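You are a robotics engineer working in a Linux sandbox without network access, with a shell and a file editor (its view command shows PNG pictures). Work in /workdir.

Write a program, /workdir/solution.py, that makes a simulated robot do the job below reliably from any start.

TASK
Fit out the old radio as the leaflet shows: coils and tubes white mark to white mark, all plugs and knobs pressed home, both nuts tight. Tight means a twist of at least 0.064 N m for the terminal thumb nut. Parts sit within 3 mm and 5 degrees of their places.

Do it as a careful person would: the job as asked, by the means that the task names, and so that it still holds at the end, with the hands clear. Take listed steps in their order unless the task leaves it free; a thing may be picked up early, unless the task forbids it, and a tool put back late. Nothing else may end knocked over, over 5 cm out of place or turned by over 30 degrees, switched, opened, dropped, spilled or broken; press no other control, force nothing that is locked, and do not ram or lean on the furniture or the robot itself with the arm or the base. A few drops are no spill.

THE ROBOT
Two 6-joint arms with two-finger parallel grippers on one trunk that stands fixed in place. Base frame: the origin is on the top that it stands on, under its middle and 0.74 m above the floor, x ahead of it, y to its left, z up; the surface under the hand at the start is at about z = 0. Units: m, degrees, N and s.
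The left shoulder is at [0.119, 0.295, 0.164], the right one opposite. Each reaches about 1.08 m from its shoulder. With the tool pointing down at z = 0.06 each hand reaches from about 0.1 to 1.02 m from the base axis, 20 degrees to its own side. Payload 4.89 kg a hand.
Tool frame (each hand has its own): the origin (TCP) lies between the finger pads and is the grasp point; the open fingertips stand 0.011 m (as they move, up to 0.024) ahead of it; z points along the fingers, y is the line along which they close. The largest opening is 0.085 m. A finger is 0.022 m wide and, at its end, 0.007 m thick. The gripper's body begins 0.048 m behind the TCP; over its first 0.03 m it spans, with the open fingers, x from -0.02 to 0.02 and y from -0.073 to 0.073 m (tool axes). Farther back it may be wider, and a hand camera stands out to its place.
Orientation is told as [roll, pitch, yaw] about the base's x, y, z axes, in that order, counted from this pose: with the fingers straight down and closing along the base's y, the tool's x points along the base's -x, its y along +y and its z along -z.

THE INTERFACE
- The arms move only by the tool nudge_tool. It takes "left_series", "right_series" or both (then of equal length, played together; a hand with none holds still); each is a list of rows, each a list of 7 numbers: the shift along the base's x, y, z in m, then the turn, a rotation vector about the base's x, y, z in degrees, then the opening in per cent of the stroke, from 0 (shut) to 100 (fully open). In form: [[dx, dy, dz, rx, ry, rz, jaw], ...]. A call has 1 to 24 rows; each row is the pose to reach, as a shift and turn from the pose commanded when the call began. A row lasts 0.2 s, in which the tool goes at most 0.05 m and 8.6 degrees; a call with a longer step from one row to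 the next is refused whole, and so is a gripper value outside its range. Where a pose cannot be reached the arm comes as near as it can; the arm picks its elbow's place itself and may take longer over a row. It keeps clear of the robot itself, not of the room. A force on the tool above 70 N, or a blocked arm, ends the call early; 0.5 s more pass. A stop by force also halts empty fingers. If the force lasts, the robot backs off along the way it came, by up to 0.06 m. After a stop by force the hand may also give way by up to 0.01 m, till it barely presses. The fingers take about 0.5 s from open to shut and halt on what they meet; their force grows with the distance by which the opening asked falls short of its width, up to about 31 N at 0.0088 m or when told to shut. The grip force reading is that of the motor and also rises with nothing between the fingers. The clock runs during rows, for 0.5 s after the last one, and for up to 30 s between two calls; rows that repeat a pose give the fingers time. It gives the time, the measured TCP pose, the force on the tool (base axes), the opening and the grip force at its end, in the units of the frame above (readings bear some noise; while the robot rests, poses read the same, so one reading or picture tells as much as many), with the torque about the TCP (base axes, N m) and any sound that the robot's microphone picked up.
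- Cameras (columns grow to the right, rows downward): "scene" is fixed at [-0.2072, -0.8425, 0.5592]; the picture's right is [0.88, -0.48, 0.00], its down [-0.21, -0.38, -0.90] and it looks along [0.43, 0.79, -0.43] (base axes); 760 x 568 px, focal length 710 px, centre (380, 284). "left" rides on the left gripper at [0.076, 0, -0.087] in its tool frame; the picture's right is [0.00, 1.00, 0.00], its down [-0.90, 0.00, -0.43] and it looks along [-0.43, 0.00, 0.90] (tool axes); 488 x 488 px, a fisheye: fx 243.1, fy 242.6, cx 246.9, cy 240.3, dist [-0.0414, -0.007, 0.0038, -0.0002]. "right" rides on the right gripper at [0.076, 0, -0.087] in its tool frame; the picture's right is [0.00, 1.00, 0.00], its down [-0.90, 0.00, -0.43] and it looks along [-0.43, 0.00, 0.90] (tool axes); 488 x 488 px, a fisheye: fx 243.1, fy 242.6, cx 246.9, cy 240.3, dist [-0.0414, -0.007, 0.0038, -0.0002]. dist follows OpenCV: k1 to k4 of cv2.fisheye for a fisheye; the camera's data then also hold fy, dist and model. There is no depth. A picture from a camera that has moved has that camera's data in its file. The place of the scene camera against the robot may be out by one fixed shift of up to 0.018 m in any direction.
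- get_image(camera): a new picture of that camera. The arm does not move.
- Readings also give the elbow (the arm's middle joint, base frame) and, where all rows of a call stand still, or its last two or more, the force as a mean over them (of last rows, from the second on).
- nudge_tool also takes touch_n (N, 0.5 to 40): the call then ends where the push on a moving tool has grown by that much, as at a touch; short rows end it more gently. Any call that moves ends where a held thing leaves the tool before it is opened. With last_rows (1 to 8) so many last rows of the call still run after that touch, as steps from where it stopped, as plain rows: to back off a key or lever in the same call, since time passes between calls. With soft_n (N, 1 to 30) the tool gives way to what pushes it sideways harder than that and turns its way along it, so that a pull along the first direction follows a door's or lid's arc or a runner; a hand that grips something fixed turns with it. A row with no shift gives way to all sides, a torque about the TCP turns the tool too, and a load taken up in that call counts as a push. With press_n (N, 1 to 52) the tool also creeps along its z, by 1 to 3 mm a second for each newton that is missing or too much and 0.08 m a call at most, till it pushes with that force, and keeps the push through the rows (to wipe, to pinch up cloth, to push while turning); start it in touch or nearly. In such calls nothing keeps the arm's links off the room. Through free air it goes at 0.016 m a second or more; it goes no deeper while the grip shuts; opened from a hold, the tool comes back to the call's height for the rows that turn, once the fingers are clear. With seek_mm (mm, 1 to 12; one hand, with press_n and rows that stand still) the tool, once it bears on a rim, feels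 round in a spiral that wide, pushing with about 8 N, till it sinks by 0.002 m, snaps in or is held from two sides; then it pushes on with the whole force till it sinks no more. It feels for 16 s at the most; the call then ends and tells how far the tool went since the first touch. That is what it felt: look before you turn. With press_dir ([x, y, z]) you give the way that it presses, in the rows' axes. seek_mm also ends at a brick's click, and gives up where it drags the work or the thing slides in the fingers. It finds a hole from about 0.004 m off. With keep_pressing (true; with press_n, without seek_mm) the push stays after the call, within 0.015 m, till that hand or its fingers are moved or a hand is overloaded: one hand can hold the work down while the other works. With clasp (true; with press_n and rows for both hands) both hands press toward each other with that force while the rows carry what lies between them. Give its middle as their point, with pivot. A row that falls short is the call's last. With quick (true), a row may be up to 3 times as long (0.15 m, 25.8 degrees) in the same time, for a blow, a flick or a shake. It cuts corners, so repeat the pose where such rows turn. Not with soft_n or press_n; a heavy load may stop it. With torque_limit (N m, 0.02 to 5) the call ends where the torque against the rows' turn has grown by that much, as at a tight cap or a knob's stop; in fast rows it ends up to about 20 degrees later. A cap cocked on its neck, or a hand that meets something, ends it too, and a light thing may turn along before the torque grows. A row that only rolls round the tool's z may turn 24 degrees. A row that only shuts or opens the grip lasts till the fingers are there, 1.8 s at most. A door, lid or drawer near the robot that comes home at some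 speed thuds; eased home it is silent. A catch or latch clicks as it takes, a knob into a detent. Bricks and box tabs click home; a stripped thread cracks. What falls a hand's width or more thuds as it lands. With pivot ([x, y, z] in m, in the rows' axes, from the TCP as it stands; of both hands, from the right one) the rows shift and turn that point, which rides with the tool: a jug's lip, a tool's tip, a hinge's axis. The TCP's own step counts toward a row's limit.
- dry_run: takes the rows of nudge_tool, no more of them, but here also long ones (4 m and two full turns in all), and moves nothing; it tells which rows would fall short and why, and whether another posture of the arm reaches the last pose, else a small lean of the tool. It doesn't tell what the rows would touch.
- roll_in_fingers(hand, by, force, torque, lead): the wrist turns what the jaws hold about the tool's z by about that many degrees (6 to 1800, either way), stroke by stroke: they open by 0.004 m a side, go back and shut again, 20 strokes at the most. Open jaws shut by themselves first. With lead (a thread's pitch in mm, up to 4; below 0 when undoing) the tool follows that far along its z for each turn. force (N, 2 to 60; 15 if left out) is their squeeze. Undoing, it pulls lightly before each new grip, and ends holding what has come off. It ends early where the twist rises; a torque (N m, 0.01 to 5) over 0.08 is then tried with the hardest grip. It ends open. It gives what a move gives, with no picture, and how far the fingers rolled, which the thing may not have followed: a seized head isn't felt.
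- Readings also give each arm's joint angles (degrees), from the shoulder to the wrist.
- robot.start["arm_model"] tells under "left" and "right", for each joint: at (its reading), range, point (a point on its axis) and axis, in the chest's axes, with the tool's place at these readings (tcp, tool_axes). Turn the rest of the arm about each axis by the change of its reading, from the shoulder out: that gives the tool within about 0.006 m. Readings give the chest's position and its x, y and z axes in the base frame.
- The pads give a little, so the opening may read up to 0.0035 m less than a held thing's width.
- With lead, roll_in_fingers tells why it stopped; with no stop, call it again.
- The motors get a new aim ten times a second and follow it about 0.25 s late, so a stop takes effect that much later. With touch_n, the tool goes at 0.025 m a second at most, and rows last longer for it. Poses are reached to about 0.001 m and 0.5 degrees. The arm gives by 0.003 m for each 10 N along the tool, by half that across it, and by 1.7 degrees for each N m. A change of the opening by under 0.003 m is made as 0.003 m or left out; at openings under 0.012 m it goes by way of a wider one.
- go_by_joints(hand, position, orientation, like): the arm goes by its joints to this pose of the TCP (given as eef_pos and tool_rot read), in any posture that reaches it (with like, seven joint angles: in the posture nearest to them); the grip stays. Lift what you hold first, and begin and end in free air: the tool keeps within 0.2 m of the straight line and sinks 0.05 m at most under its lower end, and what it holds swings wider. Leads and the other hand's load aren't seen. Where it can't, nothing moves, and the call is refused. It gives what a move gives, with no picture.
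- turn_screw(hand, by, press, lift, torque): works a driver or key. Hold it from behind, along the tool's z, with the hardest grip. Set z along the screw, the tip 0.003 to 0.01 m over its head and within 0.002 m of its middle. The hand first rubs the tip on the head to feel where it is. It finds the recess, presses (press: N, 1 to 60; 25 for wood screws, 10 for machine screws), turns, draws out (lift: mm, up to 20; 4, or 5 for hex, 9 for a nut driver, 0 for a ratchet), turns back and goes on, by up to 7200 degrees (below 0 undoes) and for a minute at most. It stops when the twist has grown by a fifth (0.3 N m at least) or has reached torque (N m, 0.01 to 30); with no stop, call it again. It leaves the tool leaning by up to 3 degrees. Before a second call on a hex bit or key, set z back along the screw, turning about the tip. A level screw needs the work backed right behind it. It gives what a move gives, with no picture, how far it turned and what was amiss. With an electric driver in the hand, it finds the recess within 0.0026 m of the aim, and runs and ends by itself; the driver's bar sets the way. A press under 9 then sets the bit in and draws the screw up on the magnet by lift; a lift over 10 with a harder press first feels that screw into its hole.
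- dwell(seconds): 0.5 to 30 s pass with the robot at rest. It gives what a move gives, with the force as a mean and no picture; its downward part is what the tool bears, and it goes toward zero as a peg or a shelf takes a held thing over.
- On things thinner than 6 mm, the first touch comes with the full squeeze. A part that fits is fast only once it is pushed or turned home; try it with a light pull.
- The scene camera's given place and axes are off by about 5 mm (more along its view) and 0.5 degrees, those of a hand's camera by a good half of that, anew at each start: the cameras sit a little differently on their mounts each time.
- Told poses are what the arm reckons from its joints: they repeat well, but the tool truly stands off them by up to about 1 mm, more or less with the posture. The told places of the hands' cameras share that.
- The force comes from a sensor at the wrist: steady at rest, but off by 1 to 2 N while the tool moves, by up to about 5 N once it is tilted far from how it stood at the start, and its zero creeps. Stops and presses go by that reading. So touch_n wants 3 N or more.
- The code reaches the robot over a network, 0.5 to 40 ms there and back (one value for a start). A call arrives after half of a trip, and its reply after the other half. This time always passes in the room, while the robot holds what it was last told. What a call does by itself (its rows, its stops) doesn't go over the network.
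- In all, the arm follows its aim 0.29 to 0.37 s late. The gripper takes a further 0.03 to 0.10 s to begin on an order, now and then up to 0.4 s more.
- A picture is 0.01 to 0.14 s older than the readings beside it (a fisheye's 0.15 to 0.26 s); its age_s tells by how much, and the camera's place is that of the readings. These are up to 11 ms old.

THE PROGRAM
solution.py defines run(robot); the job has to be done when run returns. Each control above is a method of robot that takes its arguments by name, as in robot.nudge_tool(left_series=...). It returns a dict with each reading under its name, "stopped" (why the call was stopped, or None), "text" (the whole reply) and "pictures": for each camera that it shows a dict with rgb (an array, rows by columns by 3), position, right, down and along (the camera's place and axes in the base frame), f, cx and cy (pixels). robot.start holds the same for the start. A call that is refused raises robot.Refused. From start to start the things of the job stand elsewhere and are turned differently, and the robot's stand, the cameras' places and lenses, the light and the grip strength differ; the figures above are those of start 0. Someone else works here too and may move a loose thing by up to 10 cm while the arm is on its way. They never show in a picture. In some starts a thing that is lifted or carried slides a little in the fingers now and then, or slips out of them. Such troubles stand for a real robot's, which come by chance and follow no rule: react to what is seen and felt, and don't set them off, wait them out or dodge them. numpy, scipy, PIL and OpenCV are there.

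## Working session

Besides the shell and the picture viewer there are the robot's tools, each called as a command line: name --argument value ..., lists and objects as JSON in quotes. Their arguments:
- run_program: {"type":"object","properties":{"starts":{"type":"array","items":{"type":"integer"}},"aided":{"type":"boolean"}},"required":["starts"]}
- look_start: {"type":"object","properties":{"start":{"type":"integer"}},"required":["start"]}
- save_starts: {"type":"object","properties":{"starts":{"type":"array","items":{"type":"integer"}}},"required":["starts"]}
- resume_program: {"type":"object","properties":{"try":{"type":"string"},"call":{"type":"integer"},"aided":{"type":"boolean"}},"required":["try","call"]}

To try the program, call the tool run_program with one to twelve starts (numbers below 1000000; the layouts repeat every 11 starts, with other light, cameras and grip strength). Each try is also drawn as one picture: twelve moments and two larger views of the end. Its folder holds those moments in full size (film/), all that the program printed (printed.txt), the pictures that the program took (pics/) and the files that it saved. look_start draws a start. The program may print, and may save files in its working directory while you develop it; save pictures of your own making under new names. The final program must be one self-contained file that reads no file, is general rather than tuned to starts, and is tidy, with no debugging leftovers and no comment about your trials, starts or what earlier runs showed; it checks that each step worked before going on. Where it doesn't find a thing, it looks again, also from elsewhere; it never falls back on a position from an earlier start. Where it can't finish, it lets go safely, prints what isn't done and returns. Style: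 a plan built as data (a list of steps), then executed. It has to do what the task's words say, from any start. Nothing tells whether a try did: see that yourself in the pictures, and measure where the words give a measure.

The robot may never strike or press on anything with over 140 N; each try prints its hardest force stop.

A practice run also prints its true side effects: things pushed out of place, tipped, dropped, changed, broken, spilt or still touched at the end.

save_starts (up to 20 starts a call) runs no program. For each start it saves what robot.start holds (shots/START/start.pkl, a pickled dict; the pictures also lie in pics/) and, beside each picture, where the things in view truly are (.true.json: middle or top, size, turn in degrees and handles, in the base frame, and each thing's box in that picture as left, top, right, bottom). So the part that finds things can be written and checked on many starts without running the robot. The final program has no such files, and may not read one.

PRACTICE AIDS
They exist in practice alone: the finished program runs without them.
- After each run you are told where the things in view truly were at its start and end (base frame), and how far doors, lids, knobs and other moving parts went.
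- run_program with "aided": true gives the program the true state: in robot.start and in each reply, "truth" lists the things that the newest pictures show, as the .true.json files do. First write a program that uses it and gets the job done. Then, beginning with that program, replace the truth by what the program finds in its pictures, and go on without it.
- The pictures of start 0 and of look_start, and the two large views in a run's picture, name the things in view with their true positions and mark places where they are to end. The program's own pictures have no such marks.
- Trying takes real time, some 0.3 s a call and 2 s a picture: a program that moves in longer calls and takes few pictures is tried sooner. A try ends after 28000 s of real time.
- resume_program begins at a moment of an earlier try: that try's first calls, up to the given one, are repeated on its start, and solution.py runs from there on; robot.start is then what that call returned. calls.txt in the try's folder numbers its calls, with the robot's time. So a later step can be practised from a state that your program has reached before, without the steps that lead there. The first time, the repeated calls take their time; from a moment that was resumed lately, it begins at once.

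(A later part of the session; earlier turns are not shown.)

```bash
cd /workdir && cat dev/c1_vision.py dev/c2_shapes.py
```

```text
# ---------------------------------------------------------------------------------------------
# Pictures, and fitting a thing's edges to them
# ---------------------------------------------------------------------------------------------

class View:
    """A hand camera's picture, with where both hands were and what the robot hides in it."""

    def __init__(self, picture, hand, tools, balls, mounts):
        self.hand, self.tools, self.mounts = hand, tools, mounts
        self.rgb = np.asarray(picture["rgb"], np.uint8)
        self.tone = cv2.GaussianBlur(np.sqrt(self.rgb + np.float32(5)), (0, 0), 0.7)
        self.focal = np.array([picture["f"], picture["fy"]])
        self.middle = np.array([picture["cx"], picture["cy"]])
        self.lens = np.append(np.array(picture["dist"])[::-1], 1.0)
        self.depth = np.full(self.rgb.shape[:2], 9.0, np.float32)
        self.depth = self.behind(balls).depth

    def behind(self, balls):
        """The same view, with what lies behind the balls counted as hidden."""
        view, layer = copy.copy(self), np.full_like(self.depth, 9.0)
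        centres = apply(inverse(self.place()), balls[:, :3])
        ring = circle((0, 0, 0), 1, 14)[0]
        for i in np.argsort(-norm(centres)):
            distance, radius = norm(centres[i]), balls[i, 3]
            if distance > 1.3 * radius and centres[i, 2] > 0.2 * distance:
                rim = apply(frame(centres[i], centres[i], X), ring * 1.05 * radius - Z * radius ** 2 / distance)
                cv2.fillConvexPoly(layer, np.round(self.pixels(rim)).astype(np.int32), float(distance))
        view.depth = np.minimum(self.depth, layer)
        return view

    def place(self, carrier=None):
        """The camera's pose in the base frame, or in the tool frame of the hand named as carrier."""
        place = self.tools[self.hand] @ self.mounts[self.hand]
        return place if carrier is None else inverse(self.tools[carrier]) @ place

    def pixels(self, local):
        off_axis = np.maximum(norm(local[..., :2]), 1e-9)
        angle = np.arctan2(off_axis, local[..., 2])
        scale = angle * np.polyval(self.lens, angle ** 2) / off_axis
        return local[..., :2] * scale[..., None] * self.focal + self.middle

    def sample(self, image, pixels):
        flat = pixels.reshape(-1, 2).astype(np.float32)
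        padded = np.resize(flat, (len(flat) // 512 + 1, 512, 2))
        values = cv2.remap(image, padded, None, cv2.INTER_LINEAR)
        return values.reshape(-1, *image.shape[2:])[:len(flat)].reshape(*pixels.shape[:-1], *image.shape[2:])

    def sees(self, local):
        """Which points (camera frame) lie in the picture and are not hidden."""
        pixels = self.pixels(local)
        size = len(self.depth)
        inside = (norm(pixels - self.middle) < 0.5 * size) & (abs(pixels - size / 2).max(-1) < size / 2 - 6)
        cells = np.clip(np.round(pixels).astype(int), 0, size - 1)
        return inside & (self.depth[cells[..., 1], cells[..., 0]] > norm(local))


def circle(middle, radius, count):
    """Points on a level circle, and its direction at each."""
    angles = (np.arange(count) + 0.5) * 2 * np.pi / count
    out = np.stack([np.cos(angles), np.sin(angles), 0 * angles], -1)
    return np.add(middle, radius * out), np.cross(Z, out)


def stretch(a, b, count):
    """Points on a straight line, and its direction at each."""
    return np.linspace(a, b, count + 2)[1:-1], np.tile(unit(np.subtract(b, a)), (count, 1))


def oblong(middle, half_x, half_y, count_x, count_y):
    corners = np.add(middle, np.array([(-1, -1, 0), (1, -1, 0), (1, 1, 0), (-1, 1, 0)]) * (half_x, half_y, 0))
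    return [stretch(corners[i], corners[(i + 1) % 4], count_y if i % 2 else count_x) for i in range(4)]


def edge_rows(lines, contrast=0):
    """Rows of point, direction and contrast (+1: brighter on the left of the direction, -1: darker)."""
    return np.vstack([np.column_stack([p, d, np.full(len(p), contrast)]) for p, d in lines])


def sight_lines(points, eye):
    """Samples along the way from each point toward the eye."""
    steps = np.array([1.5, 3, 5, 8, 11, 15, 20, 26, 33, 41, 50, 60, 72, 86, 102]) / 1000
    return points[:, None] + unit(eye - points)[:, None] * steps[:, None]


def unblocked(points, eye, solids):
    """Which points the solids leave in sight."""
    lines, free = sight_lines(points, eye), np.ones(len(points), bool)
    for solid in solids:
        near = np.flatnonzero(free & (norm(points - solid.place[:3, 3]) < 0.11 + norm(solid.half)))
        free[near] = solid.distance(lines[near]).min(-1) > -0.0004
    return free


def find_edges(view, local, directions, contrast, reach):
    """Search across each expected edge: its normal, how far off the edge lies (pixels), its weight."""
    pixels = view.pixels(local)
    along = unit(view.pixels(local + 1e-4 * directions) - pixels)
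    normal = np.stack([-along[:, 1], along[:, 0]], -1)
    steps = np.arange(-reach - 1.5, reach + 1.51, 0.5)
    across = pixels[:, None] + steps[:, None] * normal[:, None]
    profile = np.mean([view.sample(view.tone, across + k * along[:, None]) for k in (-0.8, 0, 0.8)], 0)
    change, steps = profile[:, :-3] - profile[:, 3:], steps[:-3] + 0.75
    strength = np.where(contrast[:, None] == 0, norm(change),
                        np.maximum(change.sum(-1) * contrast[:, None], 0) / 1.7)
    middle = strength[:, 1:-1]
    peaks = (middle >= strength[:, :-2]) & (middle > strength[:, 2:])
    merit = peaks * np.minimum(middle, 2.5) * np.exp(-0.6 * (steps[1:-1] / reach) ** 2)
    best, rows = merit.argmax(1) + 1, np.arange(len(pixels))
    before, peak, after = (strength[rows, best + k] for k in (-1, 0, 1))
    offset = steps[best] + 0.25 * (before - after) / np.minimum(before - 2 * peak + after, -1e-6)
    return normal, offset, np.clip((peak - 0.35) / 0.9, 0, 1) * (merit.max(1) > 0)


def nudged(place, change):
    return place @ pose(change[:3], turn(change[3:6]))


def fit(shape, place, views, sigma, reaches=(5, 3, 2, 1.5), carrier=None, camera_sigma=None):
    """Move a shape from `place` till its edges lie on those in the views.

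    `sigma` is how far it may be off along and about its own axes. With `camera_sigma`, the first
    view's camera may be off as well. Returns the pose, the share of its edges that were found there,
    and the change to that camera.
    """
    spread = np.concatenate([sigma, np.full(6, 1e-9) if camera_sigma is None else camera_sigma]) + 1e-9
    probe = np.tile([1e-5] * 3 + [1e-2] * 3, 2)
    change, support = np.zeros(12), 0.0

    def relative(view, values):
        camera = view.place(carrier)
        if view.hand == views[0].hand:
            camera = nudged(camera, values[6:])
        return inverse(camera) @ nudged(place, values)

    for reach in reaches:
        slopes, offsets, weights = [], [], []
        for view in views:
            now = relative(view, change)
            eye = inverse(now)[:3, 3]
            edges = shape.edges(eye)
            edges = edges[view.sees(apply(now, edges[:, :3]))]
            if len(edges) == 0:
                continue
            local = apply(now, edges[:, :3])
            normal, offset, weight = find_edges(view, local, edges[:, 3:6] @ now[:3, :3].T, edges[:, 6], reach)
            pixels, slope = view.pixels(local), np.zeros((len(edges), 12))
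            for i in np.flatnonzero(spread > 1e-8):
                moved = view.pixels(apply(relative(view, change + probe * np.eye(12)[i]), edges[:, :3]))
                slope[:, i] = ((moved - pixels) * normal).sum(-1) / probe[i] * spread[i]
            slopes.append(slope)
            offsets.append(offset)
            weights.append(weight)
        if sum(map(len, offsets)) < 12:
            return place, 0.0, np.zeros(6)
        slope, offset, weight = np.vstack(slopes), np.concatenate(offsets), np.concatenate(weights)
        step = np.zeros(12)
        for width in (1.0, 0.7, 0.5, 0.4, 0.4, 0.4):
            trust = weight / (1 + ((offset - slope @ step) / (width * reach)) ** 2) ** 2 / reach
            step = np.linalg.solve(slope.T @ (slope * trust[:, None]) + np.eye(12),
                                   slope.T @ (trust * offset) - change / spread)
        change += step * spread
        support = float(np.mean(weight * np.exp(-0.5 * ((offset - slope @ step) / 0.8) ** 2)))
    return nudged(place, change), support, change[6:]


# ---------------------------------------------------------------------------------------------
# The shapes of the radio and its parts (tables in mm)
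# ---------------------------------------------------------------------------------------------

class Turned:
    """A round body about an upright axis, given by its outline as (height, radius) pairs."""

    def __init__(self, outline, at=(0, 0), spacing=2.5):
        self.heights, self.radii = np.array(outline, float).T * MM
        low, high = self.heights[0], self.heights[-1]
        self.foot = np.append(at, 0) * MM
        self.place = pose(self.foot + Z * (low + high) / 2)
        self.half = np.array([self.radii.max(), self.radii.max(), (high - low) / 2])
        self.stations = np.array([
            (z0 + (z1 - z0) * share, r0 + (r1 - r0) * share, (r1 - r0) / (z1 - z0))
            for (z0, r0), (z1, r1) in zip(outline, outline[1:]) if z1 > z0
            for share in np.linspace(0, 1, int((z1 - z0) / spacing) + 3)[1:-1]]) * (MM, MM, 1)

    def radius(self, height):
        return np.interp(height, self.heights, self.radii)

    def distance(self, points):
        local = (points - self.place[:3, 3]) @ self.place[:3, :3]
        radius = self.radius(local[..., 2] + self.heights[0] + self.half[2])
        over = np.stack([norm(local[..., :2]) - radius, abs(local[..., 2]) - self.half[2]], -1)
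        return norm(np.maximum(over, 0)) + np.minimum(over.max(-1), 0)

    def ring(self, height, radius=None, count=None):
        radius = self.radius(height * MM) if radius is None else radius * MM
        return circle(self.foot + Z * height * MM, radius, count or int(12 + radius / MM))

    def contour(self, eye):
        """Its outline as seen from the eye; rows of stretches that have none hold NaN."""
        eye = eye - self.foot
        height, radius, slope = np.tile(self.stations, (2, 1)).T
        cosine = (radius + slope * (eye[2] - height)) / max(norm(eye[:2]), 1e-6)
        swing = np.arccos(np.where(abs(cosine) < 0.95, cosine, np.nan)) * np.repeat([1, -1], len(self.stations))
        angle = np.arctan2(eye[1], eye[0]) + swing
        out = np.stack([np.cos(angle), np.sin(angle), 0 * angle], -1)
        return self.foot + radius[:, None] * out + height[:, None] * Z, unit(slope[:, None] * out + Z)


class Shape:
    """Bodies that hide what lies behind them, and the edges that show on them."""

    def __init__(self, bodies, *marks):
        self.bodies, self.marks = bodies, np.vstack(marks)

    def lines(self, eye):
        contours = [edge_rows([body.contour(eye)]) for body in self.bodies if isinstance(body, Turned)]
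        return np.vstack([self.marks] + contours)

    def edges(self, eye):
        lines = self.lines(eye)
        lines = lines[np.isfinite(lines[:, 0])]
        return lines[unblocked(lines[:, :3], eye, self.bodies)]


BOARD, SOCKET_TOP = (180, 88, 25), 41
SOCKETS = [((i - 2.5) * 56, 52) for i in range(6)]
DRUMS = [((-128, -42), 29, 51), ((-42, -42), 29, 51), ((40, -46), 19, 39)]
POSTS, COLLAR_TOP, POST_TOP = [(100, -48), (150, -48)], 37, 48
PIN_OFFSET, PIN_LENGTH, SHAFT_LENGTH = 5.66, 13, 15
BELLY = 0.063  # where along a plug it is widest


def block(x, y, half_x, half_y, top):
    return Solid(pose(np.array((x, y, top / 2)) * MM), np.array((half_x, half_y, top / 2)) * MM)


def patch(x, y, z, half_x, half_y, count_x, count_y):
    return oblong(np.array((x, y, z)) * MM, half_x * MM, half_y * MM, count_x, count_y)


def radio_shape():
    """The radio: x runs along the row of sockets, whose white marks face -y."""
    bodies, plain, bright, dark = [block(0, 0, *BOARD)], [], [], []
    for index, (x, y) in enumerate(SOCKETS):
        bodies.append(block(x, y, 19, 19, SOCKET_TOP))
        plain += patch(x, y, SOCKET_TOP, 19, 19, 4, 4)
        bright += patch(x, y - 15.15, SOCKET_TOP + 0.1, 2.25, 4.6, 2, 2)
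        (plain if index in (0, 2, 3) else bright).extend(patch(x, y - 29, BOARD[2] + 0.3, 16.3, 6.5, 5, 3))
        for u, (v, radius) in itertools.product((-1, 1), ((-1, 1.8), (1, 1.5))):
            hole = np.array((x + u * PIN_OFFSET, y + v * PIN_OFFSET, SOCKET_TOP))
            dark.append(circle(hole * MM, radius * MM, 4))
    for at, radius, top in DRUMS:
        drum = Turned([(27, radius), (top, radius)], at, 7)
        bodies += [drum, Turned([(top, 3), (top + SHAFT_LENGTH - 2, 3)], at, 4)]
        plain.append(drum.ring(top, count=30))
    for x, y in POSTS:
        post = Turned([(BOARD[2], 8.9), (28, 8.9), (28, 7), (COLLAR_TOP, 7)], (x, y), 20)
        bodies += [post, Turned([(COLLAR_TOP, 2.2), (POST_TOP - 2, 2.2)], (x, y), 4)]
        plain += [post.ring(BOARD[2], count=10), post.ring(COLLAR_TOP, count=10)]
        bright += patch(x, y - 22.1, BOARD[2] + 0.3, 14.7, 6.2, 5, 3)
    return Shape(bodies, edge_rows(plain), edge_rows(bright, 1), edge_rows(dark, -1))


def round_shape(outline, rings):
    body = Turned(outline)
    return Shape([body], edge_rows([body.ring(*ring) for ring in rings]))


def bored(shape, radius):
    """The shape with a dark hole through it."""
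    body = shape.bodies[0]
    holes = [edge_rows([body.ring(body.heights[end] / MM, radius, 10)], side) for end, side in ((0, 1), (-1, -1))]
    return Shape(shape.bodies, shape.marks, *holes)


def keyed(shape):
    """A coil or tube with its white mark, which faces +x; z runs up from its foot."""
    out = shape.bodies[0].radii[0] / MM + 0.3
    corners = np.array([(out, y, z) for y, z in ((2.5, 1), (2.5, 16.4), (-2.5, 16.4), (-2.5, 1))]) * MM
    mark = [stretch(a, b, count) for a, b, count in zip(corners, corners[1:], (8, 2, 8))]
    return Shape(shape.bodies, shape.marks, edge_rows(mark, 1))


RADIO = radio_shape()
HOLDER = Shape([block(0, 0, 86, 60, 20)], edge_rows(patch(0, 0, 20, 86, 60, 16, 12)))
LEAFLET = [Solid(pose(axes=turn(Y * 30)) @ pose((0.04, 0, 0.153)), np.array((0.044, 0.216, 0.156)))]
COIL = round_shape([(0, 15.8), (22.5, 15.8), (22.5, 16.5), (57.5, 16.5), (57.5, 15.8), (62.3, 15.8),
                    (62.3, 18), (65.7, 18)], [(0,), (22.5, 16.5), (57.5, 16.5), (62.3, 18), (65.7,)])
TUBE = round_shape([(0, 15), (24, 15), (24, 12.4), (34, 14.4), (43.2, 16), (52, 17.3), (60, 18.4), (66, 18.3),
                    (72, 16.2), (78, 11.8), (84, 11.3), (89, 7), (91, 0)], [(0,), (24, 15), (43.2,)])
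DIAL = round_shape([(0, 35), (1.6, 35), (10, 17.3), (23, 17.3), (25, 15.3)], [(1.6, 35, 60), (25, 15.3, 30)])
KNOB = round_shape([(0, 21), (1, 21), (8, 11.6), (23, 11.6), (25, 10.2)], [(1, 21, 50), (25, 10.2, 30)])
NUT = bored(round_shape([(0, 8.8), (10.8, 8.8)], [(0,), (10.8,)]), 2.3)
```

```bash
cd /workdir && cat dev/c3_kinds.py dev/c4_chart.py dev/c5_fallen.py
```

```text
# ---------------------------------------------------------------------------------------------
# Colours, and how each thing looks from above
# ---------------------------------------------------------------------------------------------

# Middle and spread of log(red / green), log(blue / green) and log(green), each counted from the mat's.
TINTS = {
    "mat": ((0.0, 0.0, -0.1), (0.07, 0.07, 0.45)),
    "red": ((1.2, 0.0, -0.5), (0.33, 0.3, 0.9)),
    "green": ((-0.52, -0.33, 0.05), (0.22, 0.22, 0.7)),
    "brown": ((0.56, -0.07, -0.4), (0.18, 0.17, 0.6)),
    "amber": ((0.38, -0.6, 0.0), (0.16, 0.33, 0.8)),
    "brass": ((0.33, -0.35, 0.5), (0.15, 0.4, 0.9)),
    "glass": ((0.17, 0.15, 0.15), (0.08, 0.08, 0.5)),
    "black": ((0.23, 0.08, -0.95), (0.1, 0.11, 0.5)),
    "wood": ((0.38, -0.15, 0.4), (0.11, 0.11, 0.4)),
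    "board": ((0.5, 0.08, -0.2), (0.22, 0.14, 0.8)),
    "paper": ((0.22, 0.07, 0.55), (0.09, 0.11, 0.35)),
}


def likeness(colour, tint):
    middle, spread = TINTS[tint]
    off = (colour - np.float32(middle)) / np.float32(spread)
    return np.exp(-0.5 * np.einsum("ijk,ijk->ij", off, off))


def bar(low, high, outer, inner=-1):
    """A region (mm) from low to high along a thing and, on both sides, from inner to outer across it."""
    return lambda u, v: (u > low) & (u < high) & (abs(v) < outer) & (abs(v) > inner)


def band(inner, outer):
    return lambda u, v: (np.hypot(u, v) >= inner) & (np.hypot(u, v) < outer)


def coil_look(tint):
    return [(tint, bar(-8, 22, 12), 0.6), ("brown", bar(-30, -13, 11), 0.3), ("mat", bar(-30, 30, 29, 23), 0.1)]


def tube_look(base, bulb):
    return [(base, bar(-44, -23, 11), 0.3), (bulb, bar(1, 37, 11), 0.4), ("thing", bar(-44, 40, 11), 0.15),
            ("mat", bar(-44, 30, 29, 23), 0.15)]


RADIO_LOOK = [("board", bar(-175, 175, 83), 0.3), ("thing", bar(-175, 175, 83), 0.4),
              ("mat", bar(-180, 180, 108, 96), 0.2), ("mat", lambda u, v: bar(-88, 88, 200, 188)(v, u), 0.1)]
HOLDER_LOOK = [("wood", bar(-83, 83, 57), 0.3), ("thing", bar(-83, 83, 57), 0.4),
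               ("mat", bar(-86, 86, 74, 66), 0.15), ("mat", lambda u, v: bar(-60, 60, 100, 92)(v, u), 0.15)]
LEAFLET_LOOK = [("paper", bar(0, 10, 205), 0.3), ("thing", bar(0, 24, 205), 0.3), ("mat", bar(-12, -2, 205), 0.2),
                ("mat", bar(0, 14, 236, 216), 0.2)]


@dataclass(eq=False)
class Kind:
    """A kind of part. Held from above, its foot is `hold` mm from the TCP and the jaws stand `width`
    mm apart; a plug lies on its side and is picked up by its base, `base` mm wide."""
    name: str
    shape: Shape
    look: list
    hold: float
    width: float
    base: float = 0
    reversible: bool = False  # it looks the same upside down

    @property
    def body(self):
        return self.shape.bodies[0]

    @property
    def length(self):
        return self.body.heights[-1]

    @property
    def tilt(self):
        """How far its axis leans from the upright when it rests as it should."""
        return 88 if self.base else 0

    @property
    def small(self):
        """Whether it is so small that much else looks like it."""
        return self.body.half.max() < 0.01

    @cached_property
    def skin(self):
        """Points on its surface and in its core."""
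        return np.vstack([circle(Z * height, radius * share, count)[0]
                          for height, radius in zip(self.body.heights, self.body.radii)
                          for share, count in ((1, 12), (0.5, 4), (0, 1))])

    def paint(self):
        """Its tints, each with points inside the part over which it shows."""
        if self.base:
            u, v = np.mgrid[-42:43:6, :1].reshape(2, -1)
            points = np.column_stack([v, v, u + self.length / MM / 2]) * MM
        else:
            u, v = np.mgrid[-3:4, -3:4].reshape(2, -1) * self.body.half[0] / MM / 3.5
            points = np.column_stack([u, v, np.full_like(u, 5)]) * MM
        return [(tint, points[region(u, v)]) for tint, region, _ in self.look if tint not in ("mat", "thing")]

    def girth(self, along, reach):
        """Its greatest width within `reach` of a place along its axis (all in mm)."""
        return 2 * self.body.radius((along + np.arange(-reach, reach + 1)) * MM).max() / MM

    def middle(self, place):
        return apply(place, Z * self.length / 2)

    def tip(self, place):
        """The point that meets the seat first."""
        return apply(place, -Z * PIN_LENGTH * MM * bool(self.base))

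    def resting(self, middle, angle):
        """Its pose when it rests on the mat as it should."""
        if not self.base:
            return pose((*middle[:2], 0))
        axis = turn(Z * angle) @ turn(Y * self.tilt) @ Z
        return frame((*(middle[:2] - axis[:2] * self.length / 2), self.base / 2 * MM), axis, Z)

    def tipped(self, middle, angle, tilt):
        """Its pose when it touches the table at a tilt."""
        place = pose((*middle[:2], 0), turn(Z * angle) @ turn(Y * tilt))
        return shifted(place, -Z * apply(place, self.skin)[:, 2].min())

    def reversed(self, place):
        """The pose that fills the same room the other way up."""
        return place @ pose(Z * self.length, turn(Y * 180))

    def balls(self, place):
        """Balls that cover a part of this kind."""
        radius = self.body.half[0]
        if self.base:
            balls = [(0, 0, z, 1.05 * radius) for z in np.linspace(0.002, self.length - 0.01, 7)]
        else:
            balls = [(*point, 0.007) for point in circle(0.005 * Z, radius - 0.005, 14)[0]]
            balls.append((0, 0, self.length / 2, self.width / 2 * MM))
        balls = np.array(balls)
        return np.column_stack([apply(place, balls[:, :3]), balls[:, 3]])


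GREEN_COIL = Kind("green coil", COIL, coil_look("green"), 54, 35.5, 31.5)
RED_COIL = Kind("red coil", COIL, coil_look("red"), 54, 35.5, 31.5)
DETECTOR = Kind("detector tube", TUBE, tube_look("amber", "amber"), 65, 35.5, 30.2)
AMPLIFIER = Kind("amplifier tube", TUBE, tube_look("black", "glass"), 65, 35.5, 30.2)
TUNING_DIAL = Kind("tuning dial", DIAL, [("black", band(19, 32), 0.7), ("mat", band(40, 46), 0.3)], 33.5, 33.7)
FILAMENT_KNOB = Kind("filament knob", KNOB, [("black", band(11, 19), 0.55), ("mat", band(25, 31), 0.45)], 33, 24)
THUMB_NUT = Kind("thumb nut", NUT, [("thing", band(0, 7), 0.45), ("brass", band(3, 7), 0.15),
                                    ("mat", band(13, 19), 0.4)], 25.7, 18, reversible=True)


@dataclass(eq=False)
class Part:
    kind: Kind
    place: np.ndarray
    fallen: bool = False  # it does not rest on the mat as it should

    @property
    def middle(self):
        return self.kind.middle(self.place)


# ---------------------------------------------------------------------------------------------
# Finding things on the bench
# ---------------------------------------------------------------------------------------------

CELL = 0.002


def hues(rgb):
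    level = np.log(rgb + np.float32(4))
    return level - level[..., 1:2] * np.float32((1, 0, 1))


def mat_hue(views):
    """The mat's colour for one camera: the commonest one in front of the robot."""
    points = np.mgrid[0.1:0.55:0.01, -0.5:0.5:0.01, 0:1].reshape(3, -1).T
    seen = []
    for view in views:
        local = apply(inverse(view.place()), points)
        seen.append(hues(view.sample(view.rgb, view.pixels(local[view.sees(local)])))[:, [0, 2, 1]])
    seen = np.vstack(seen)
    hue = np.median(seen, 0)
    for width in (0.15, 0.08):
        hue = np.median(seen[norm(seen[:, :2] - hue[:2]) < width], 0)
    return hue


class Chart:
    """Views laid flat on a level plane and merged: for each tint, how well each cell matches it."""

    def __init__(self, views, mats, height, low, high):
        self.low = np.array(low, float)
        xs, ys = (np.arange(a, b, CELL, dtype=np.float32) for a, b in zip(low, high))
        self.points = np.stack(np.broadcast_arrays(xs[:, None], ys[None], np.float32(height)), -1)
        self.tints = {name: np.zeros(self.points.shape[:2], np.float32) for name in TINTS}
        total = np.full(self.points.shape[:2], 1e-9, np.float32)
        for view in views:
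            local = apply(inverse(view.place()), self.points).astype(np.float32)
            seen = view.sees(local)
            colour = hues(view.sample(view.rgb, view.pixels(local)))[..., [0, 2, 1]] - np.float32(mats[view.hand])
            plain = np.float32(seen & (norm(colour[..., :2]) < 0.11) & (abs(colour[..., 2]) < 0.8))[..., None]
            blurred = cv2.GaussianBlur(np.concatenate([colour * plain, plain], -1), (0, 0), 12)
            colour -= blurred[..., :3] / (blurred[..., 3:] + 0.01)
            distance = norm(local)
            steepness = (view.place()[2, 3] - height) / distance
            weight = np.float32(seen * np.maximum(steepness, 0) ** 8 / distance ** 2)
            total += weight
            for name in TINTS:
                self.tints[name] += weight * likeness(colour, name)
        for tint in self.tints.values():
            tint /= total
        self.seen = total > 1e-3
        self.tints["thing"] = self.seen - self.tints["mat"]

    def erase(self, solids):
        """Blank out the cells under the solids."""
        for solid in solids:
            level = self.points * (1, 1, 0) + Z * solid.place[2, 3]
            covered = solid.distance(level) < 0.002
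            for name, tint in self.tints.items():
                tint[covered] = 0.6 * (name == "mat")

    def matches(self, look, angles=(0,), count=6, least=0.35):
        """The best places for a look: score, middle and angle of each."""
        u, v = np.mgrid[-120:121, -120:121] * CELL / MM
        half = int(max(np.hypot(u, v)[region(u, v)].max() for _, region, _ in look) * MM / CELL) + 1
        u, v = np.mgrid[-half:half + 1, -half:half + 1] * CELL / MM
        best, best_angle = np.zeros((2, *self.seen.shape), np.float32)
        for angle in angles:
            cos, sin = np.cos(np.radians(angle)), np.sin(np.radians(angle))
            kernels = {}
            for name, region, weight in look:
                inside = region(u * cos + v * sin, v * cos - u * sin)
                kernels[name] = kernels.get(name, 0) + np.float32(inside * weight / inside.sum())
            score = sum(cv2.filter2D(self.tints[name], -1, kernel, borderType=cv2.BORDER_CONSTANT)
                        for name, kernel in kernels.items())
            best_angle[score > best] = angle
            best = np.maximum(best, score)
        cells = np.argwhere((best == ndimage.maximum_filter(best, 13)) & (best > least))
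        found = [(float(best[i, j]), self.low + CELL * np.array([i, j]), float(best_angle[i, j])) for i, j in cells]
        return sorted(found, key=lambda match: -match[0])[:count]


def best_views(views, point, count):
    """The views that show a point best."""
    shown = [(norm(local), i) for i, view in enumerate(views)
             for local in [apply(inverse(view.place()), point)] if view.sees(local)]
    return [views[i] for _, i in sorted(shown)[:count]]


def fit_resting(kind, place, views):
    """Fit a part that rests on the mat. One end of a plug may lie on something; only several views tell."""
    if not kind.base:
        return fit(kind.shape, place, views, [0.005, 0.005, 0.0005, 0, 0, 0], (5, 4, 3, 2, 1.5))[:2]
    if len(views) > 1:
        place = fit(kind.shape, place, views, [0.004, 0.005, 0.005, 8, 5, 0], (4, 3, 2, 1.5))[0]
        level = kind.resting(kind.middle(place), heading(place[:3, 2]))
        rise = BELLY * (place[2, 2] - level[2, 2])
        rise *= abs(rise) > 0.0035
        place = frame(level[:3, 3] + Z * max(-rise, 0), level[:3, 2] + Z * rise / BELLY, Z)
    return fit(kind.shape, place, views, [0.0005, 0.005, 0.005, 8, 0.7, 0], (6, 4, 3, 2, 1.5))[:2]


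def find_board(chart, views, shape, look):
    """The pose of a flat thing that stands on the bench, or None."""
    fits = []
    for score, middle, angle in chart.matches(look, range(0, 180, 3), 2, 0.5):
        near = best_views(views, (*middle, 0.02), 4)
        for half_turn in (0, 180):
            place = pose((*middle, 0), turn(Z * (angle + half_turn)))
            place, support, _ = fit(shape, place, near, [0.006, 0.006, 0.0003, 0, 0, 3], (5, 4, 3, 2, 1.5))
            fits.append((score + support, support, place))
    _, support, place = max(fits, key=lambda entry: entry[0], default=(0, 0, None))
    return place if support > 0.28 else None


def hunt_radio(place, view):
    """The radio's pose as a single view shows it, if that is within a finger's width of `place`."""
    starts = [shifted(place, (x, y, 0)) for x, y in itertools.product((0, -0.008, 0.008), repeat=2)]
    fits = [fit(RADIO, start, [view], [0.006] * 3 + [0.2, 0.2, 1], (6, 4, 3, 2, 1.5))[:2] for start in starts]
    return max(fits, key=lambda entry: entry[1])


def find_parts(chart, views, kind):
    """What may be parts of a kind, each with its merit, the surest first."""
    found = []
    for score, middle, angle in chart.matches(kind.look, range(0, 360, 12) if kind.base else (0,), 6, 0.45):
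        place = kind.resting(middle, angle)
        place, support = fit_resting(kind, place, best_views(views, kind.middle(place), 4))
        found.append((score + support, Part(kind, place)))
    return sorted(found, key=lambda entry: -entry[0])


# ---------------------------------------------------------------------------------------------
# Finding a part that has fallen, however it lies
# ---------------------------------------------------------------------------------------------

TILTS = (0, 15, 30, 45, 60, 75, 88, 102, 116, 131, 148, 165, 180)


class Evidence:
    """What a view says for a kind of part: how clearly edges run in eight directions, and its tints."""

    def __init__(self, view, mat, kind):
        self.view, self.kind = view, kind
        across, down = (cv2.Sobel(view.tone, cv2.CV_32F, *order, scale=1 / 8) for order in ((1, 0), (0, 1)))
        layers = []
        for angle in np.arange(8) * np.pi / 8:
            cos, sin = float(np.cos(angle)), float(np.sin(angle))
            strength = norm(down * cos - across * sin) - 1.5 * norm(across * cos + down * sin)
            strength = cv2.dilate(np.clip(strength / 0.45 - 0.2, 0, 1), np.ones((3, 3)))
            layers.append(cv2.GaussianBlur(strength, (0, 0), 0.8))
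        colour = hues(cv2.GaussianBlur(view.rgb, (0, 0), 0.8))[..., [0, 2, 1]] - np.float32(mat)
        self.paint = kind.paint()
        layers += [np.sqrt(likeness(colour, tint)) for tint, _ in self.paint]
        inside = norm(np.moveaxis(np.indices(view.depth.shape), 0, -1) - view.middle[::-1]) < 0.48 * len(view.depth)
        self.layers = np.where(inside & (view.depth > 5), layers, 0.3)

    def read(self, layer, points, shifts):
        pixels = self.view.pixels(apply(inverse(self.view.place()), shifts[:, None] + points))
        pixels = np.clip(np.round(pixels).astype(int), 0, len(self.view.depth) - 1)
        return self.layers[layer, pixels[..., 1], pixels[..., 0]].sum(1) / max(len(points), 1)

    def edges(self, place, shifts):
        """How well the part's edges show, for each shift of it from `place`."""
        relative = inverse(self.view.place()) @ shifted(place, shifts.mean(0))
        edges = self.kind.shape.edges(inverse(relative)[:3, 3])
        edges = edges[::len(edges) // 30 + 1]
        ends = [self.view.pixels(apply(relative, edges[:, :3] + step * edges[:, 3:6])) for step in (0, 1e-4)]
        direction = np.round(np.arctan2(*(ends[1] - ends[0]).T[::-1]) * 8 / np.pi).astype(int) % 8
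        return self.read(direction, apply(place, edges[:, :3]), shifts)

    def colour(self, place, shifts=np.zeros((1, 3))):
        """The same for its colours, most of which a plug hides when it is seen end-on."""
        found = np.mean([self.read(8 + i, apply(place, points), shifts) for i, (_, points) in enumerate(self.paint)], 0)
        hidden = place[2, 2] ** 4 * bool(self.kind.base)
        return 0.5 * (found + hidden * (0.6 - found))


def relief(solids, points):
    """The height of the solids over level points."""
    heights = np.zeros(points.shape[:-1])
    for solid in solids:
        middle, span = solid.place[:3, 3], abs(solid.place[:3, :3]) @ solid.half
        under = (abs(points - middle)[..., :2] < span[:2]).all(-1)
        levels = middle[2] + np.linspace(-span[2], span[2], 30)
        inside = solid.distance(points[under][:, None] * (1, 1, 0) + levels[:, None] * Z) < 1e-6
        heights[under] = np.maximum(heights[under], (inside * levels).max(1, initial=0))
    return heights


def oddness(kind, place):
    """What speaks against a part lying at such a tilt; flat on its head is not so odd."""
    off = abs(angle_between(place[:3, 2], Z) - kind.tilt)
    return min(off, 210 - off) / 1200


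def attitudes(kind):
    """Poses about the part's middle in all the ways that it may lie."""
    for tilt in TILTS:
        if tilt >= 45 if kind.base else tilt < 90 or not kind.reversible:
            count = int((24 if kind.base else 14) * np.sin(np.radians(tilt))) + 1
            for angle in np.arange(count) * 360 / count:
                axes = turn(Z * angle) @ turn(Y * tilt)
                yield pose(-axes[:, 2] * kind.length / 2, axes)


def guess_fallen(kind, chart, evidence, solids, count):
    """Let the part down in every attitude wherever the mat is covered; returns the likeliest poses."""
    ground = ndimage.minimum_filter(relief(solids, chart.points), 3)
    cells = 2 * np.argwhere(ndimage.maximum_filter(chart.tints["thing"], 7)[::2, ::2] > 0.6)
    tiles, found = cells // 40 @ (100, 1), []
    for tile in np.unique(tiles):
        some = cells[tiles == tile]
        spots = chart.points[tuple(some.T)] * (1, 1, 0)
        near = [evidence[view] for view in best_views(list(evidence), spots.mean(0), 4)
                if norm((view.place()[:3, 3] - spots.mean(0))[:2]) < 0.24]
        for place in attitudes(kind) if len(near) > 1 else ():
            skin = apply(place, kind.skin)
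            under = np.clip(some[:, None] + np.round(skin[:, :2] / CELL).astype(int), 0, np.array(ground.shape) - 1)
            shifts = spots + Z * (ground[under[..., 0], under[..., 1]] - skin[:, 2]).max(1)[:, None]
            score = np.mean([seen.edges(place, shifts) + seen.colour(place, shifts) for seen in near], 0)
            found += [(score[i] - oddness(kind, place), shifted(place, shifts[i])) for i in np.argsort(-score)[:3]]
    guesses = []
    for _, place in sorted(found, key=lambda entry: -entry[0]):
        rivals = [angle_between(place[:3, 2], known[:3, 2]) for known in guesses
                  if norm(kind.middle(place) - kind.middle(known)) < 0.012]
        if len(rivals) < 3 and min(rivals, default=180) > 35:
            guesses.append(place)
        if len(guesses) == count:
            break
    return guesses


def judge_fallen(kind, place, evidence, solids):
    """Fit a guess to the views; returns its merit and its pose. It has to touch something and pierce nothing."""
    views = best_views(list(evidence), kind.middle(place), 4)
    if len(views) < 2:
        return 0.0, place
    place, support, _ = fit(kind.shape, place, views, [0.004] * 3 + [10, 10, 0], (5, 4, 3, 2, 1.5, 1.5))
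    points = apply(place, kind.skin)
    gap = min(points[:, 2].min(), solid_gap(solids, np.pad(points, ((0, 0), (0, 1)))))
    colour = np.mean([evidence[view].colour(place) for view in views])
    return support + colour - oddness(kind, place) - 60 * max(abs(gap) - 0.002, 0), place
```

```bash
cd /workdir && cat dev/d1_grips.py dev/d2_scene.py
```

```text
# ---------------------------------------------------------------------------------------------
# Choosing how to take hold
# ---------------------------------------------------------------------------------------------

HOVER = 0.065


@dataclass
class Grasp:
    """A way to take a part off the table; one that is not `direct` serves only to lay it elsewhere."""
    part: Part
    tool: np.ndarray
    width: float
    spare: float
    direct: bool
    hand: str = None


def side_grip(width, along=9, depth=12, roll=0, pitch=0, flip=0):
    """The tool across a plug, coming from its +x side, with the camera toward the pins."""
    axes = turn(Z * roll) @ turn(Y * pitch) @ frame((0, 0, 0), -X, -Z)[:3, :3] @ turn(Z * flip)
    return backed(pose(Z * along * MM, axes), finger_reach(width) - depth * MM)


def top_grip(kind, yaw=0, pitch=0):
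    """The tool over a part's top; when it leans, the fingertips go no lower than when it is upright."""
    reach = finger_reach(kind.width * MM)
    tips = pointing_down(Z * (kind.hold * MM - reach + 0.011 * abs(np.sin(np.radians(pitch)))), yaw)
    return backed(tips @ pose(axes=turn(Y * pitch)), reach)


def top_grasps(part):
    """The ways to take a knob or a nut, each with what speaks against it."""
    for yaw, pitch, spare in itertools.product(range(0, 360, 15), (0, -15, 15, -28, 28), (16, 8)):
        grasp = Grasp(part, part.place @ top_grip(part.kind, yaw, pitch), part.kind.width * MM, spare * MM, not pitch)
        yield (pitch != 0) * 8 + abs(pitch) / 10 + (spare < 16), grasp


def side_grasps(part):
    """The same for a plug that lies on its side."""
    kind, level = part.kind, frame(part.place[:3, 3], part.place[:3, 2], Z)
    spots = [(9, kind.base, 0), (4, kind.base, 1), (-13, 14.5, 4)]
    spots += [(along, kind.girth(along, 11), 9) for along in (38, 60, kind.length / MM)]
    for (along, width, cost), depth, roll, pitch, flip, spare in itertools.product(
            spots, (12, 7), (0, -15, 15, -30, 30), (0, 20, -20, 40), (0, 180), (16, 8)):
        if along == 9 or (abs(pitch) < 30 and (along > 0 or (pitch == 0 and abs(roll) < 20))):
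            cost += abs(roll) / 10 + abs(pitch) / 12 + flip / 180 + (depth < 12) + (spare < 16)
            tool = level @ side_grip(width * MM, along, depth, roll, pitch, flip)
            yield cost, Grasp(part, tool, width * MM, spare * MM, along < 20)


def turning_grasps(part):
    """The same for a part that has to be turned over: the nearer the hand is to its top, the better."""
    kind, spots = part.kind, (9 if part.kind.base else 1, 0.66 * part.kind.length / MM)
    for along, pitch, depth in itertools.product(spots, range(-60, 61 if kind.base else 91, 15), (9, 6, 4)):
        width = kind.girth(along, 5) * MM
        tools, balls = [side_grip(width, along, depth, roll, pitch, 180) for roll in range(0, 360, 20)], hand_balls(width)
        if (kind.body.distance(apply(tools[0], balls[:, :3])) - balls[:, 3]).min() > -0.002:
            for tool, spare in itertools.product(tools, (14, 8)):
                cost = 27 + pitch / 5 + 12 * (pitch > 60) - depth + (spare < 14)
                yield cost, Grasp(part, part.place @ tool, width, spare * MM, False)


def grasps(part):
    ways = side_grasps(part) if part.kind.base else top_grasps(part)
    for cost, grasp in itertools.chain(ways, turning_grasps(part) if part.fallen else ()):
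        lean = angle_between(grasp.tool[:3, 2], -Z)
        if lean < 53:
            yield cost + part.fallen * lean / 20, grasp


def lowest(balls, place=np.eye(4)):
    return (apply(place, balls[:, :3])[:, 2] - balls[:, 3]).min()


def crowding(leeway):
    """What speaks against a move that has so little room."""
    return max(0, 7 - leeway / MM) + 8 * max(0, 2 - leeway / MM)


def best_grasp(body, parts, suitable, failed):
    """The best grasp for any of the parts, or None.

    Only the suitable hands can go on with a part, and grasps like those that failed count as worse.
    """
    options = []
    for cost, grasp in itertools.chain(*map(grasps, parts)):
        closed, opened = (hand_balls(gap) for gap in (grasp.width, grasp.width + grasp.spare))
        if lowest(closed, grasp.tool) > 0.0012:
            opened[:, :3] = apply(grasp.tool, opened[:, :3])
            for hand in HANDS:
                shift, angle = apart(body.aim[hand], grasp.tool)
                across = max(0, grasp.tool[1, 3] * (1 if hand == "right" else -1))
                alike = [apart(miss.tool, grasp.tool) for miss in failed if miss.hand == hand]
                alike = sum(max(0, 10 - off / 0.008 - swing / 6) for off, swing in alike)
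                options.append((cost + 2 * shift + angle / 150 + 12 * across + alike + 12 * (hand not in suitable),
                                replace(grasp, hand=hand, direct=grasp.direct and hand in suitable), opened))
    best, limit = None, 70
    for cost, grasp, balls in sorted(options, key=lambda option: option[0]):
        if cost > limit:
            break
        if body.arms[grasp.hand].solve(grasp.tool) is None:
            continue
        if cost + crowding(body.room.gap(balls[None], [grasp.part])[0]) < limit:
            cost += crowding(body.leeway(grasp.hand, [backed(grasp.tool, HOVER), grasp.tool],
                                         grasp.width + grasp.spare, [grasp.part]))
            if cost < limit:
                best, limit = grasp, cost
    return best


# ---------------------------------------------------------------------------------------------
# What is where
# ---------------------------------------------------------------------------------------------

BENCH = (-0.04, -0.68), (0.72, 0.72)
SURVEY = [(x, y * side) for side in (1, -1) for x, y in ((0.42, 0.38), (0.24, 0.36), (0.14, 0.15), (0.38, 0.10))]
SECOND_LOOK = [(x, y) for y in (0.45, 0.22, 0, -0.22, -0.5) for x in (0.47, 0.22)]
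SURE = 1.15  # colour score plus edge support from which a part counts as found
SURE_FALLEN = 0.72  # the same for the merit of a fallen part


def around(point, radius):
    """Three spots about a point, as far as they are clear of the walls and the trunk."""
    middle = np.clip(point[:2], (0.14, -0.54), (0.47, 0.44))
    return circle((*middle, 0), radius, 3)[0][:, :2]


class Scene:
    """The things on the bench, as the hand cameras show them."""

    def __init__(self, body):
        self.body, self.room = body, body.room
        self.mounts, self.mats = dict.fromkeys(HANDS, CAMERA_MOUNT), {}
        self.radio, self.holder, self.surveyed = None, None, False
        self.loose, self.fitted, self.leaflet_foot = [], [], []
        self.room.solids["leaflet"] = [s for y in (-0.2, 0.2) for s in moved(LEAFLET, pose((0.44, y, 0)))]
        self.room.solids["other work"] = [Solid(pose((0.3, -0.85, 0)), np.array((0.4, 0.22, 0.06)))]

    def view(self, hand, picture):
        return View(picture, hand, {h: self.body.tool(h) for h in HANDS}, self.body.bare_hull(), self.mounts)

    def look(self, hand):
        self.body.rest(hand, 1)
        return self.view(hand, self.body.robot.get_image(camera=hand)["pictures"][hand])

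    def past_fitted(self, view):
        """The view without what the fitted parts and the loads in the hands hide."""
        balls = [part.kind.balls(part.place) for part in self.fitted]
        balls += [np.column_stack([apply(view.tools[hand], load[:, :3]), load[:, 3]])
                  for hand, load in self.body.load.items() if load is not None]
        return view.behind(np.vstack(balls)) if balls else view

    def watch(self, spots, yaw=0.0, heights=(0.285,)):
        """Views from above those of the spots that a hand can get over."""
        views = []
        for x, y in spots:
            near = "left" if y > 0 else "right"
            for height, hand, swing in itertools.product(heights, (near, other(near)), (0, -45, 45, -90, 90, 180)):
                tool = pointing_down((x, y, height), yaw + swing * np.sign(y or 1))
                tool = shifted(tool, -CAMERA_MOUNT[0, 3] * tool[:3, 0])
                if self.body.load[hand] is None and self.body.leeway(hand, [tool], STROKE) > 0.008:
                    try:
                        self.body.jaw[hand] = STROKE
                        self.body.travel(hand, tool)
                    except Trouble:
                        continue
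                    views.append(self.past_fitted(self.look(hand)))
                    break
        return views

    def chart(self, views, height, bounds=BENCH, boards=True):
        """A chart of the views from which everything that is already known has been blanked out."""
        chart = Chart(views, self.mats, height, *bounds)
        chart.erase(self.leaflet_foot)
        for name in ("radio", "holder") if boards else ():
            chart.erase(self.room.solids.get(name, [])[:1])
        return chart

    def find_left_wall(self, views):
        self.mats["left"] = mat_hue(views)
        chart = Chart(views, self.mats, 0, (0.2, 0.3), (0.55, 0.8))
        mat = np.flatnonzero(chart.tints["mat"].sum(0) > 0.5 * np.maximum(chart.seen.sum(0), 40))
        if len(mat):
            self.room.left_wall = chart.points[0, mat[-1], 1] + 0.04

    def find_fixtures(self, views):
        """Find the leaflet, the radio and the tube holder, as far as they are not known yet."""
        if not self.leaflet_foot:
            for _, middle, angle in self.chart(views, 0.002).matches(LEAFLET_LOOK, range(-6, 7), 1, 0.65):
                place = pose((*middle, 0), turn(Z * angle))
                self.room.solids["leaflet"], self.room.back_wall = moved(LEAFLET, place), middle[0] + 0.21
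                self.leaflet_foot = [Solid(place @ pose((0.15, 0, 0)), np.array((0.15, 0.22, 0.01)))]
        if self.radio is None:
            self.set_radio(find_board(self.chart(views, 0.022), views, RADIO, RADIO_LOOK))
        if self.holder is None:
            self.set_holder(find_board(self.chart(views, 0.02), views, HOLDER, HOLDER_LOOK))

    def set_holder(self, place):
        if place is not None:
            self.holder, self.room.solids["holder"] = place, moved(HOLDER.bodies, place)

    def set_radio(self, place):
        if place is not None and self.radio is not None:
            for part in self.fitted:
                self.put(part, place @ inverse(self.radio) @ part.place)
        if place is not None:
            self.radio, self.room.solids["radio"] = place, moved(RADIO.bodies, place)

    def put(self, part, place):
        part.place = place
        self.room.solids[part] = moved(part.kind.shape.bodies, place)

    def add(self, part, group=None):
        (self.loose if group is None else group).append(part)
        self.put(part, part.place)

    def forget(self, part):
        self.room.solids.pop(part, None)
        self.loose = [known for known in self.loose if known is not part]
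        self.fitted = [known for known in self.fitted if known is not part]

    def missing(self, wanted):
        kinds = list(wanted)
        for part in self.loose:
            if part.kind in kinds:
                kinds.remove(part.kind)
        return kinds

    def find_loose(self, views, wanted):
        """Add those of the wanted parts that are not known yet and that the views show."""
        if not self.missing(wanted):
            return
        charts = {True: self.chart(views, 0.018), False: self.chart(views, 0.005)}
        blanked = []
        for kind in dict.fromkeys(self.missing(wanted)):
            for part in self.loose:
                for chart in charts.values() if part not in blanked else ():
                    chart.erase([Solid(pose(b[:3]), np.full(3, b[3] + 0.002), True) for b in part.kind.balls(part.place)])
            blanked = list(self.loose)
            for merit, part in find_parts(charts[bool(kind.base)], views, kind):
                crowded = any(known.kind is kind and norm(known.middle - part.middle) < 0.8 * kind.width * MM
                              for known in self.loose)
                if merit > SURE and kind in self.missing(wanted) and not crowded:
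                    self.add(part)

    def calibrate(self, hand, views):
        """Learn how the hand's camera sits on its mount by turning it above the radio."""
        for height, yaw in itertools.product((0.14, 0.19), sorted(range(-180, 180, 15), key=abs)):
            tools = [pointing_down((*self.radio[:2, 3], height), yaw + swing) for swing in (-90, 0, 90)]
            if self.body.leeway(hand, tools, STROKE) > 0.015:
                break
        self.body.travel(hand, tools[0], tools[1:])
        close = [self.look(hand)]
        for _ in tools[1:]:
            self.body.spin(hand, -90)
            close.append(self.look(hand))
        seen = np.concatenate([hunt_radio(self.radio, view)[0][:3, 3] for view in close])
        slopes = np.vstack([np.hstack([np.eye(3)[:, :2], -view.tools[hand][:3, :3]]) for view in close])
        values = np.linalg.lstsq(slopes, seen, rcond=None)[0]
        if abs(slopes @ values - seen).max() > 0.0015:
            raise Trouble("the radio is not where it was seen")
        self.mounts[hand] = shifted(self.mounts[hand], values[2:])
        far = best_views([view for view in views if view.hand == hand], self.radio[:3, 3], 3)
        place, support, change = fit(RADIO, pose((*values[:2], 0), self.radio[:3, :3]), close + far,
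                                     [0.004, 0.004, 0.0003, 0.1, 0.1, 1], (5, 4, 3, 2, 1.5, 1.5),
                                     camera_sigma=[0.004] * 3 + [0.6] * 3)
        if support < 0.4:
            raise Trouble("the radio is not clear in the pictures")
        self.mounts[hand] = nudged(self.mounts[hand], change)
        self.set_radio(place)

    def survey(self, wanted):
        """Look over the whole bench, calibrate the cameras and find everything."""
        self.radio = None
        views = [self.look(hand) for hand in HANDS] + self.watch(SURVEY[:2])
        self.find_left_wall([view for view in views if view.hand == "left"])
        for spots, yaw in ((SURVEY[2:], 0), (SECOND_LOOK, 90)):
            if self.radio is None or self.holder is None or not self.leaflet_foot:
                views += self.watch(spots, yaw)
                self.mats = {hand: mat_hue([view for view in views if view.hand == hand]) for hand in HANDS}
                self.find_fixtures(views)
        if self.radio is None:
            raise Trouble("the radio was not found")
        for hand in reversed(HANDS):
            self.calibrate(hand, views)
        self.refit_holder(views)
        self.find_loose(views, wanted)
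        self.surveyed = True
        for kind in dict.fromkeys(self.missing(wanted)):
            self.search(kind, wanted)

    def find_radio(self):
        views = self.watch(SURVEY)
        self.set_radio(find_board(self.chart(views, 0.022, boards=False), views, RADIO, RADIO_LOOK))

    def evidence(self, kind, views):
        known = [part.kind.balls(part.place) for part in self.loose]
        return {seen: Evidence(seen, self.mats[seen.hand], kind)
                for seen in (view.behind(np.vstack(known)) if known else view for view in views)}

    def candidates(self, kind, views, bounds, count, guesses=()):
        """Poses in which a part may lie within the bounds, each with its merit, the surest first."""
        solids = [solid for group in self.room.solids.values() for solid in group]
        evidence = self.evidence(kind, views)
        chart = self.chart(list(evidence), 0.02, bounds, boards=False)
        chart.erase([Solid(pose((self.room.back_wall + 0.2, 0, 0)), np.array((0.25, 1, 0.01)))])
        guesses = [*guesses, *guess_fallen(kind, chart, evidence, solids, count)]
        guesses += [part.place for _, part in find_parts(self.chart(list(evidence), 0.01, bounds), views, kind)]
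        return sorted((judge_fallen(kind, guess, evidence, solids) for guess in guesses), key=lambda entry: -entry[0])

    def examine(self, kind, guesses, last):
        """Look closely where a part may lie, and add it if it is there; `last` is its pose when it was lost."""
        spot = kind.middle(guesses[0])[:2]
        views = self.watch(around(spot, 0.055), heights=(0.11, 0.16, 0.22, 0.285))
        merit, place = self.candidates(kind, views, (spot - 0.06, spot + 0.06), 15, guesses)[0]
        if merit < SURE_FALLEN + 0.13 * kind.small:
            return False
        middle, fallen = kind.middle(place), True
        if oddness(kind, place) < 0.01:
            resting = kind.resting(middle, heading(place[:3, 2]))
            if norm(kind.middle(resting) - middle) < 0.004:
                place, fallen = fit_resting(kind, resting, views)[0], False
            elif not kind.base:
                place = fit(kind.shape, pose(middle - Z * kind.length / 2), views, [0.002] * 3 + [0] * 3)[0]
        if kind.reversible and last is not None and place[:3, 2] @ last[:3, 2] < -0.5:
            place, fallen = kind.reversed(place), True
        self.add(Part(kind, place, fallen))
        return True

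    def find_fallen(self, views, kind, last):
        """Add a part of a kind, however it lies, if the views show it."""
        guesses = [place for merit, place in self.candidates(kind, views, BENCH, 40) if merit > SURE_FALLEN - 0.17]
        for _ in range(3):
            near = [norm(kind.middle(place) - kind.middle(guesses[0])) < 0.025 for place in guesses]
            if not guesses or self.examine(kind, list(itertools.compress(guesses, near)), last):
                break
            guesses = [place for place, tried in zip(guesses, near) if not tried]

    def search(self, kind, wanted, last=None):
        """Look again for a wanted part that is not known: where it was lost first, then everywhere."""
        views = []
        if last is not None and kind in self.missing(wanted):
            if last[2, 3] > 0.09 or not self.examine(kind, [last], last):
                views += self.watch(around(last[:3, 3], 0.075))
                self.find_fallen(views, kind, last)
        for spots, yaw in ((SURVEY, 0), (SECOND_LOOK, 90)):
            if kind in self.missing(wanted):
                views += self.watch(spots, yaw)
                for part in self.loose:
                    if not part.fallen:
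                        self.forget(part)
                self.find_loose(views, wanted)
            if kind in self.missing(wanted):
                self.find_fallen(views, kind, last)

    def confirm(self, part, view):
        """Check a part in a close view and correct its place; false if it is no longer there."""
        kind, view = part.kind, self.past_fitted(view)
        if part.fallen:
            place, support, _ = fit(kind.shape, part.place, [view], [0.0005] * 3 + [0.5, 0.5, 0], (3, 2, 1.5))
            there = support > 0.25
        else:
            place, support = fit_resting(kind, part.place, [view])
            middle = kind.middle(place)
            chart = Chart([view], self.mats, middle[2] if kind.base else 0.005, middle[:2] - 0.08, middle[:2] + 0.08)
            score = max([score for score, at, _ in chart.matches(kind.look, [heading(place[:3, 2])])
                         if norm(at - middle[:2]) < 0.02], default=0)
            there = support > (0.48 if kind.small else 0.3 if kind.base else 0.2) and support + score > 0.75
        if there:
            self.put(part, place)
        return there

    def refit_holder(self, views):
        if self.holder is not None:
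            place, support, _ = fit(HOLDER, self.holder, views, [0.003, 0.003, 0.0002, 0, 0, 1], (4, 3, 2, 1.5))
            self.set_holder(place if support > 0.4 else None)

    def refit_radio(self, view):
        """Correct the radio's place in a close view; false if it is no longer there."""
        view, sigma = self.past_fitted(view), [0.003, 0.003, 0.0007, 0.1, 0.1, 0.4]
        place, support, _ = fit(RADIO, self.radio, [view], sigma, (5, 3, 2, 1.5, 1.5))
        if support < 0.5:
            start = hunt_radio(self.radio, view)[0]
            place, support, _ = max((place, support, _), fit(RADIO, shifted(start, -start[2, 3] * Z), [view], sigma),
                                    key=lambda entry: entry[1])
        if support > 0.3:
            self.set_radio(place)
        return support > 0.3
```

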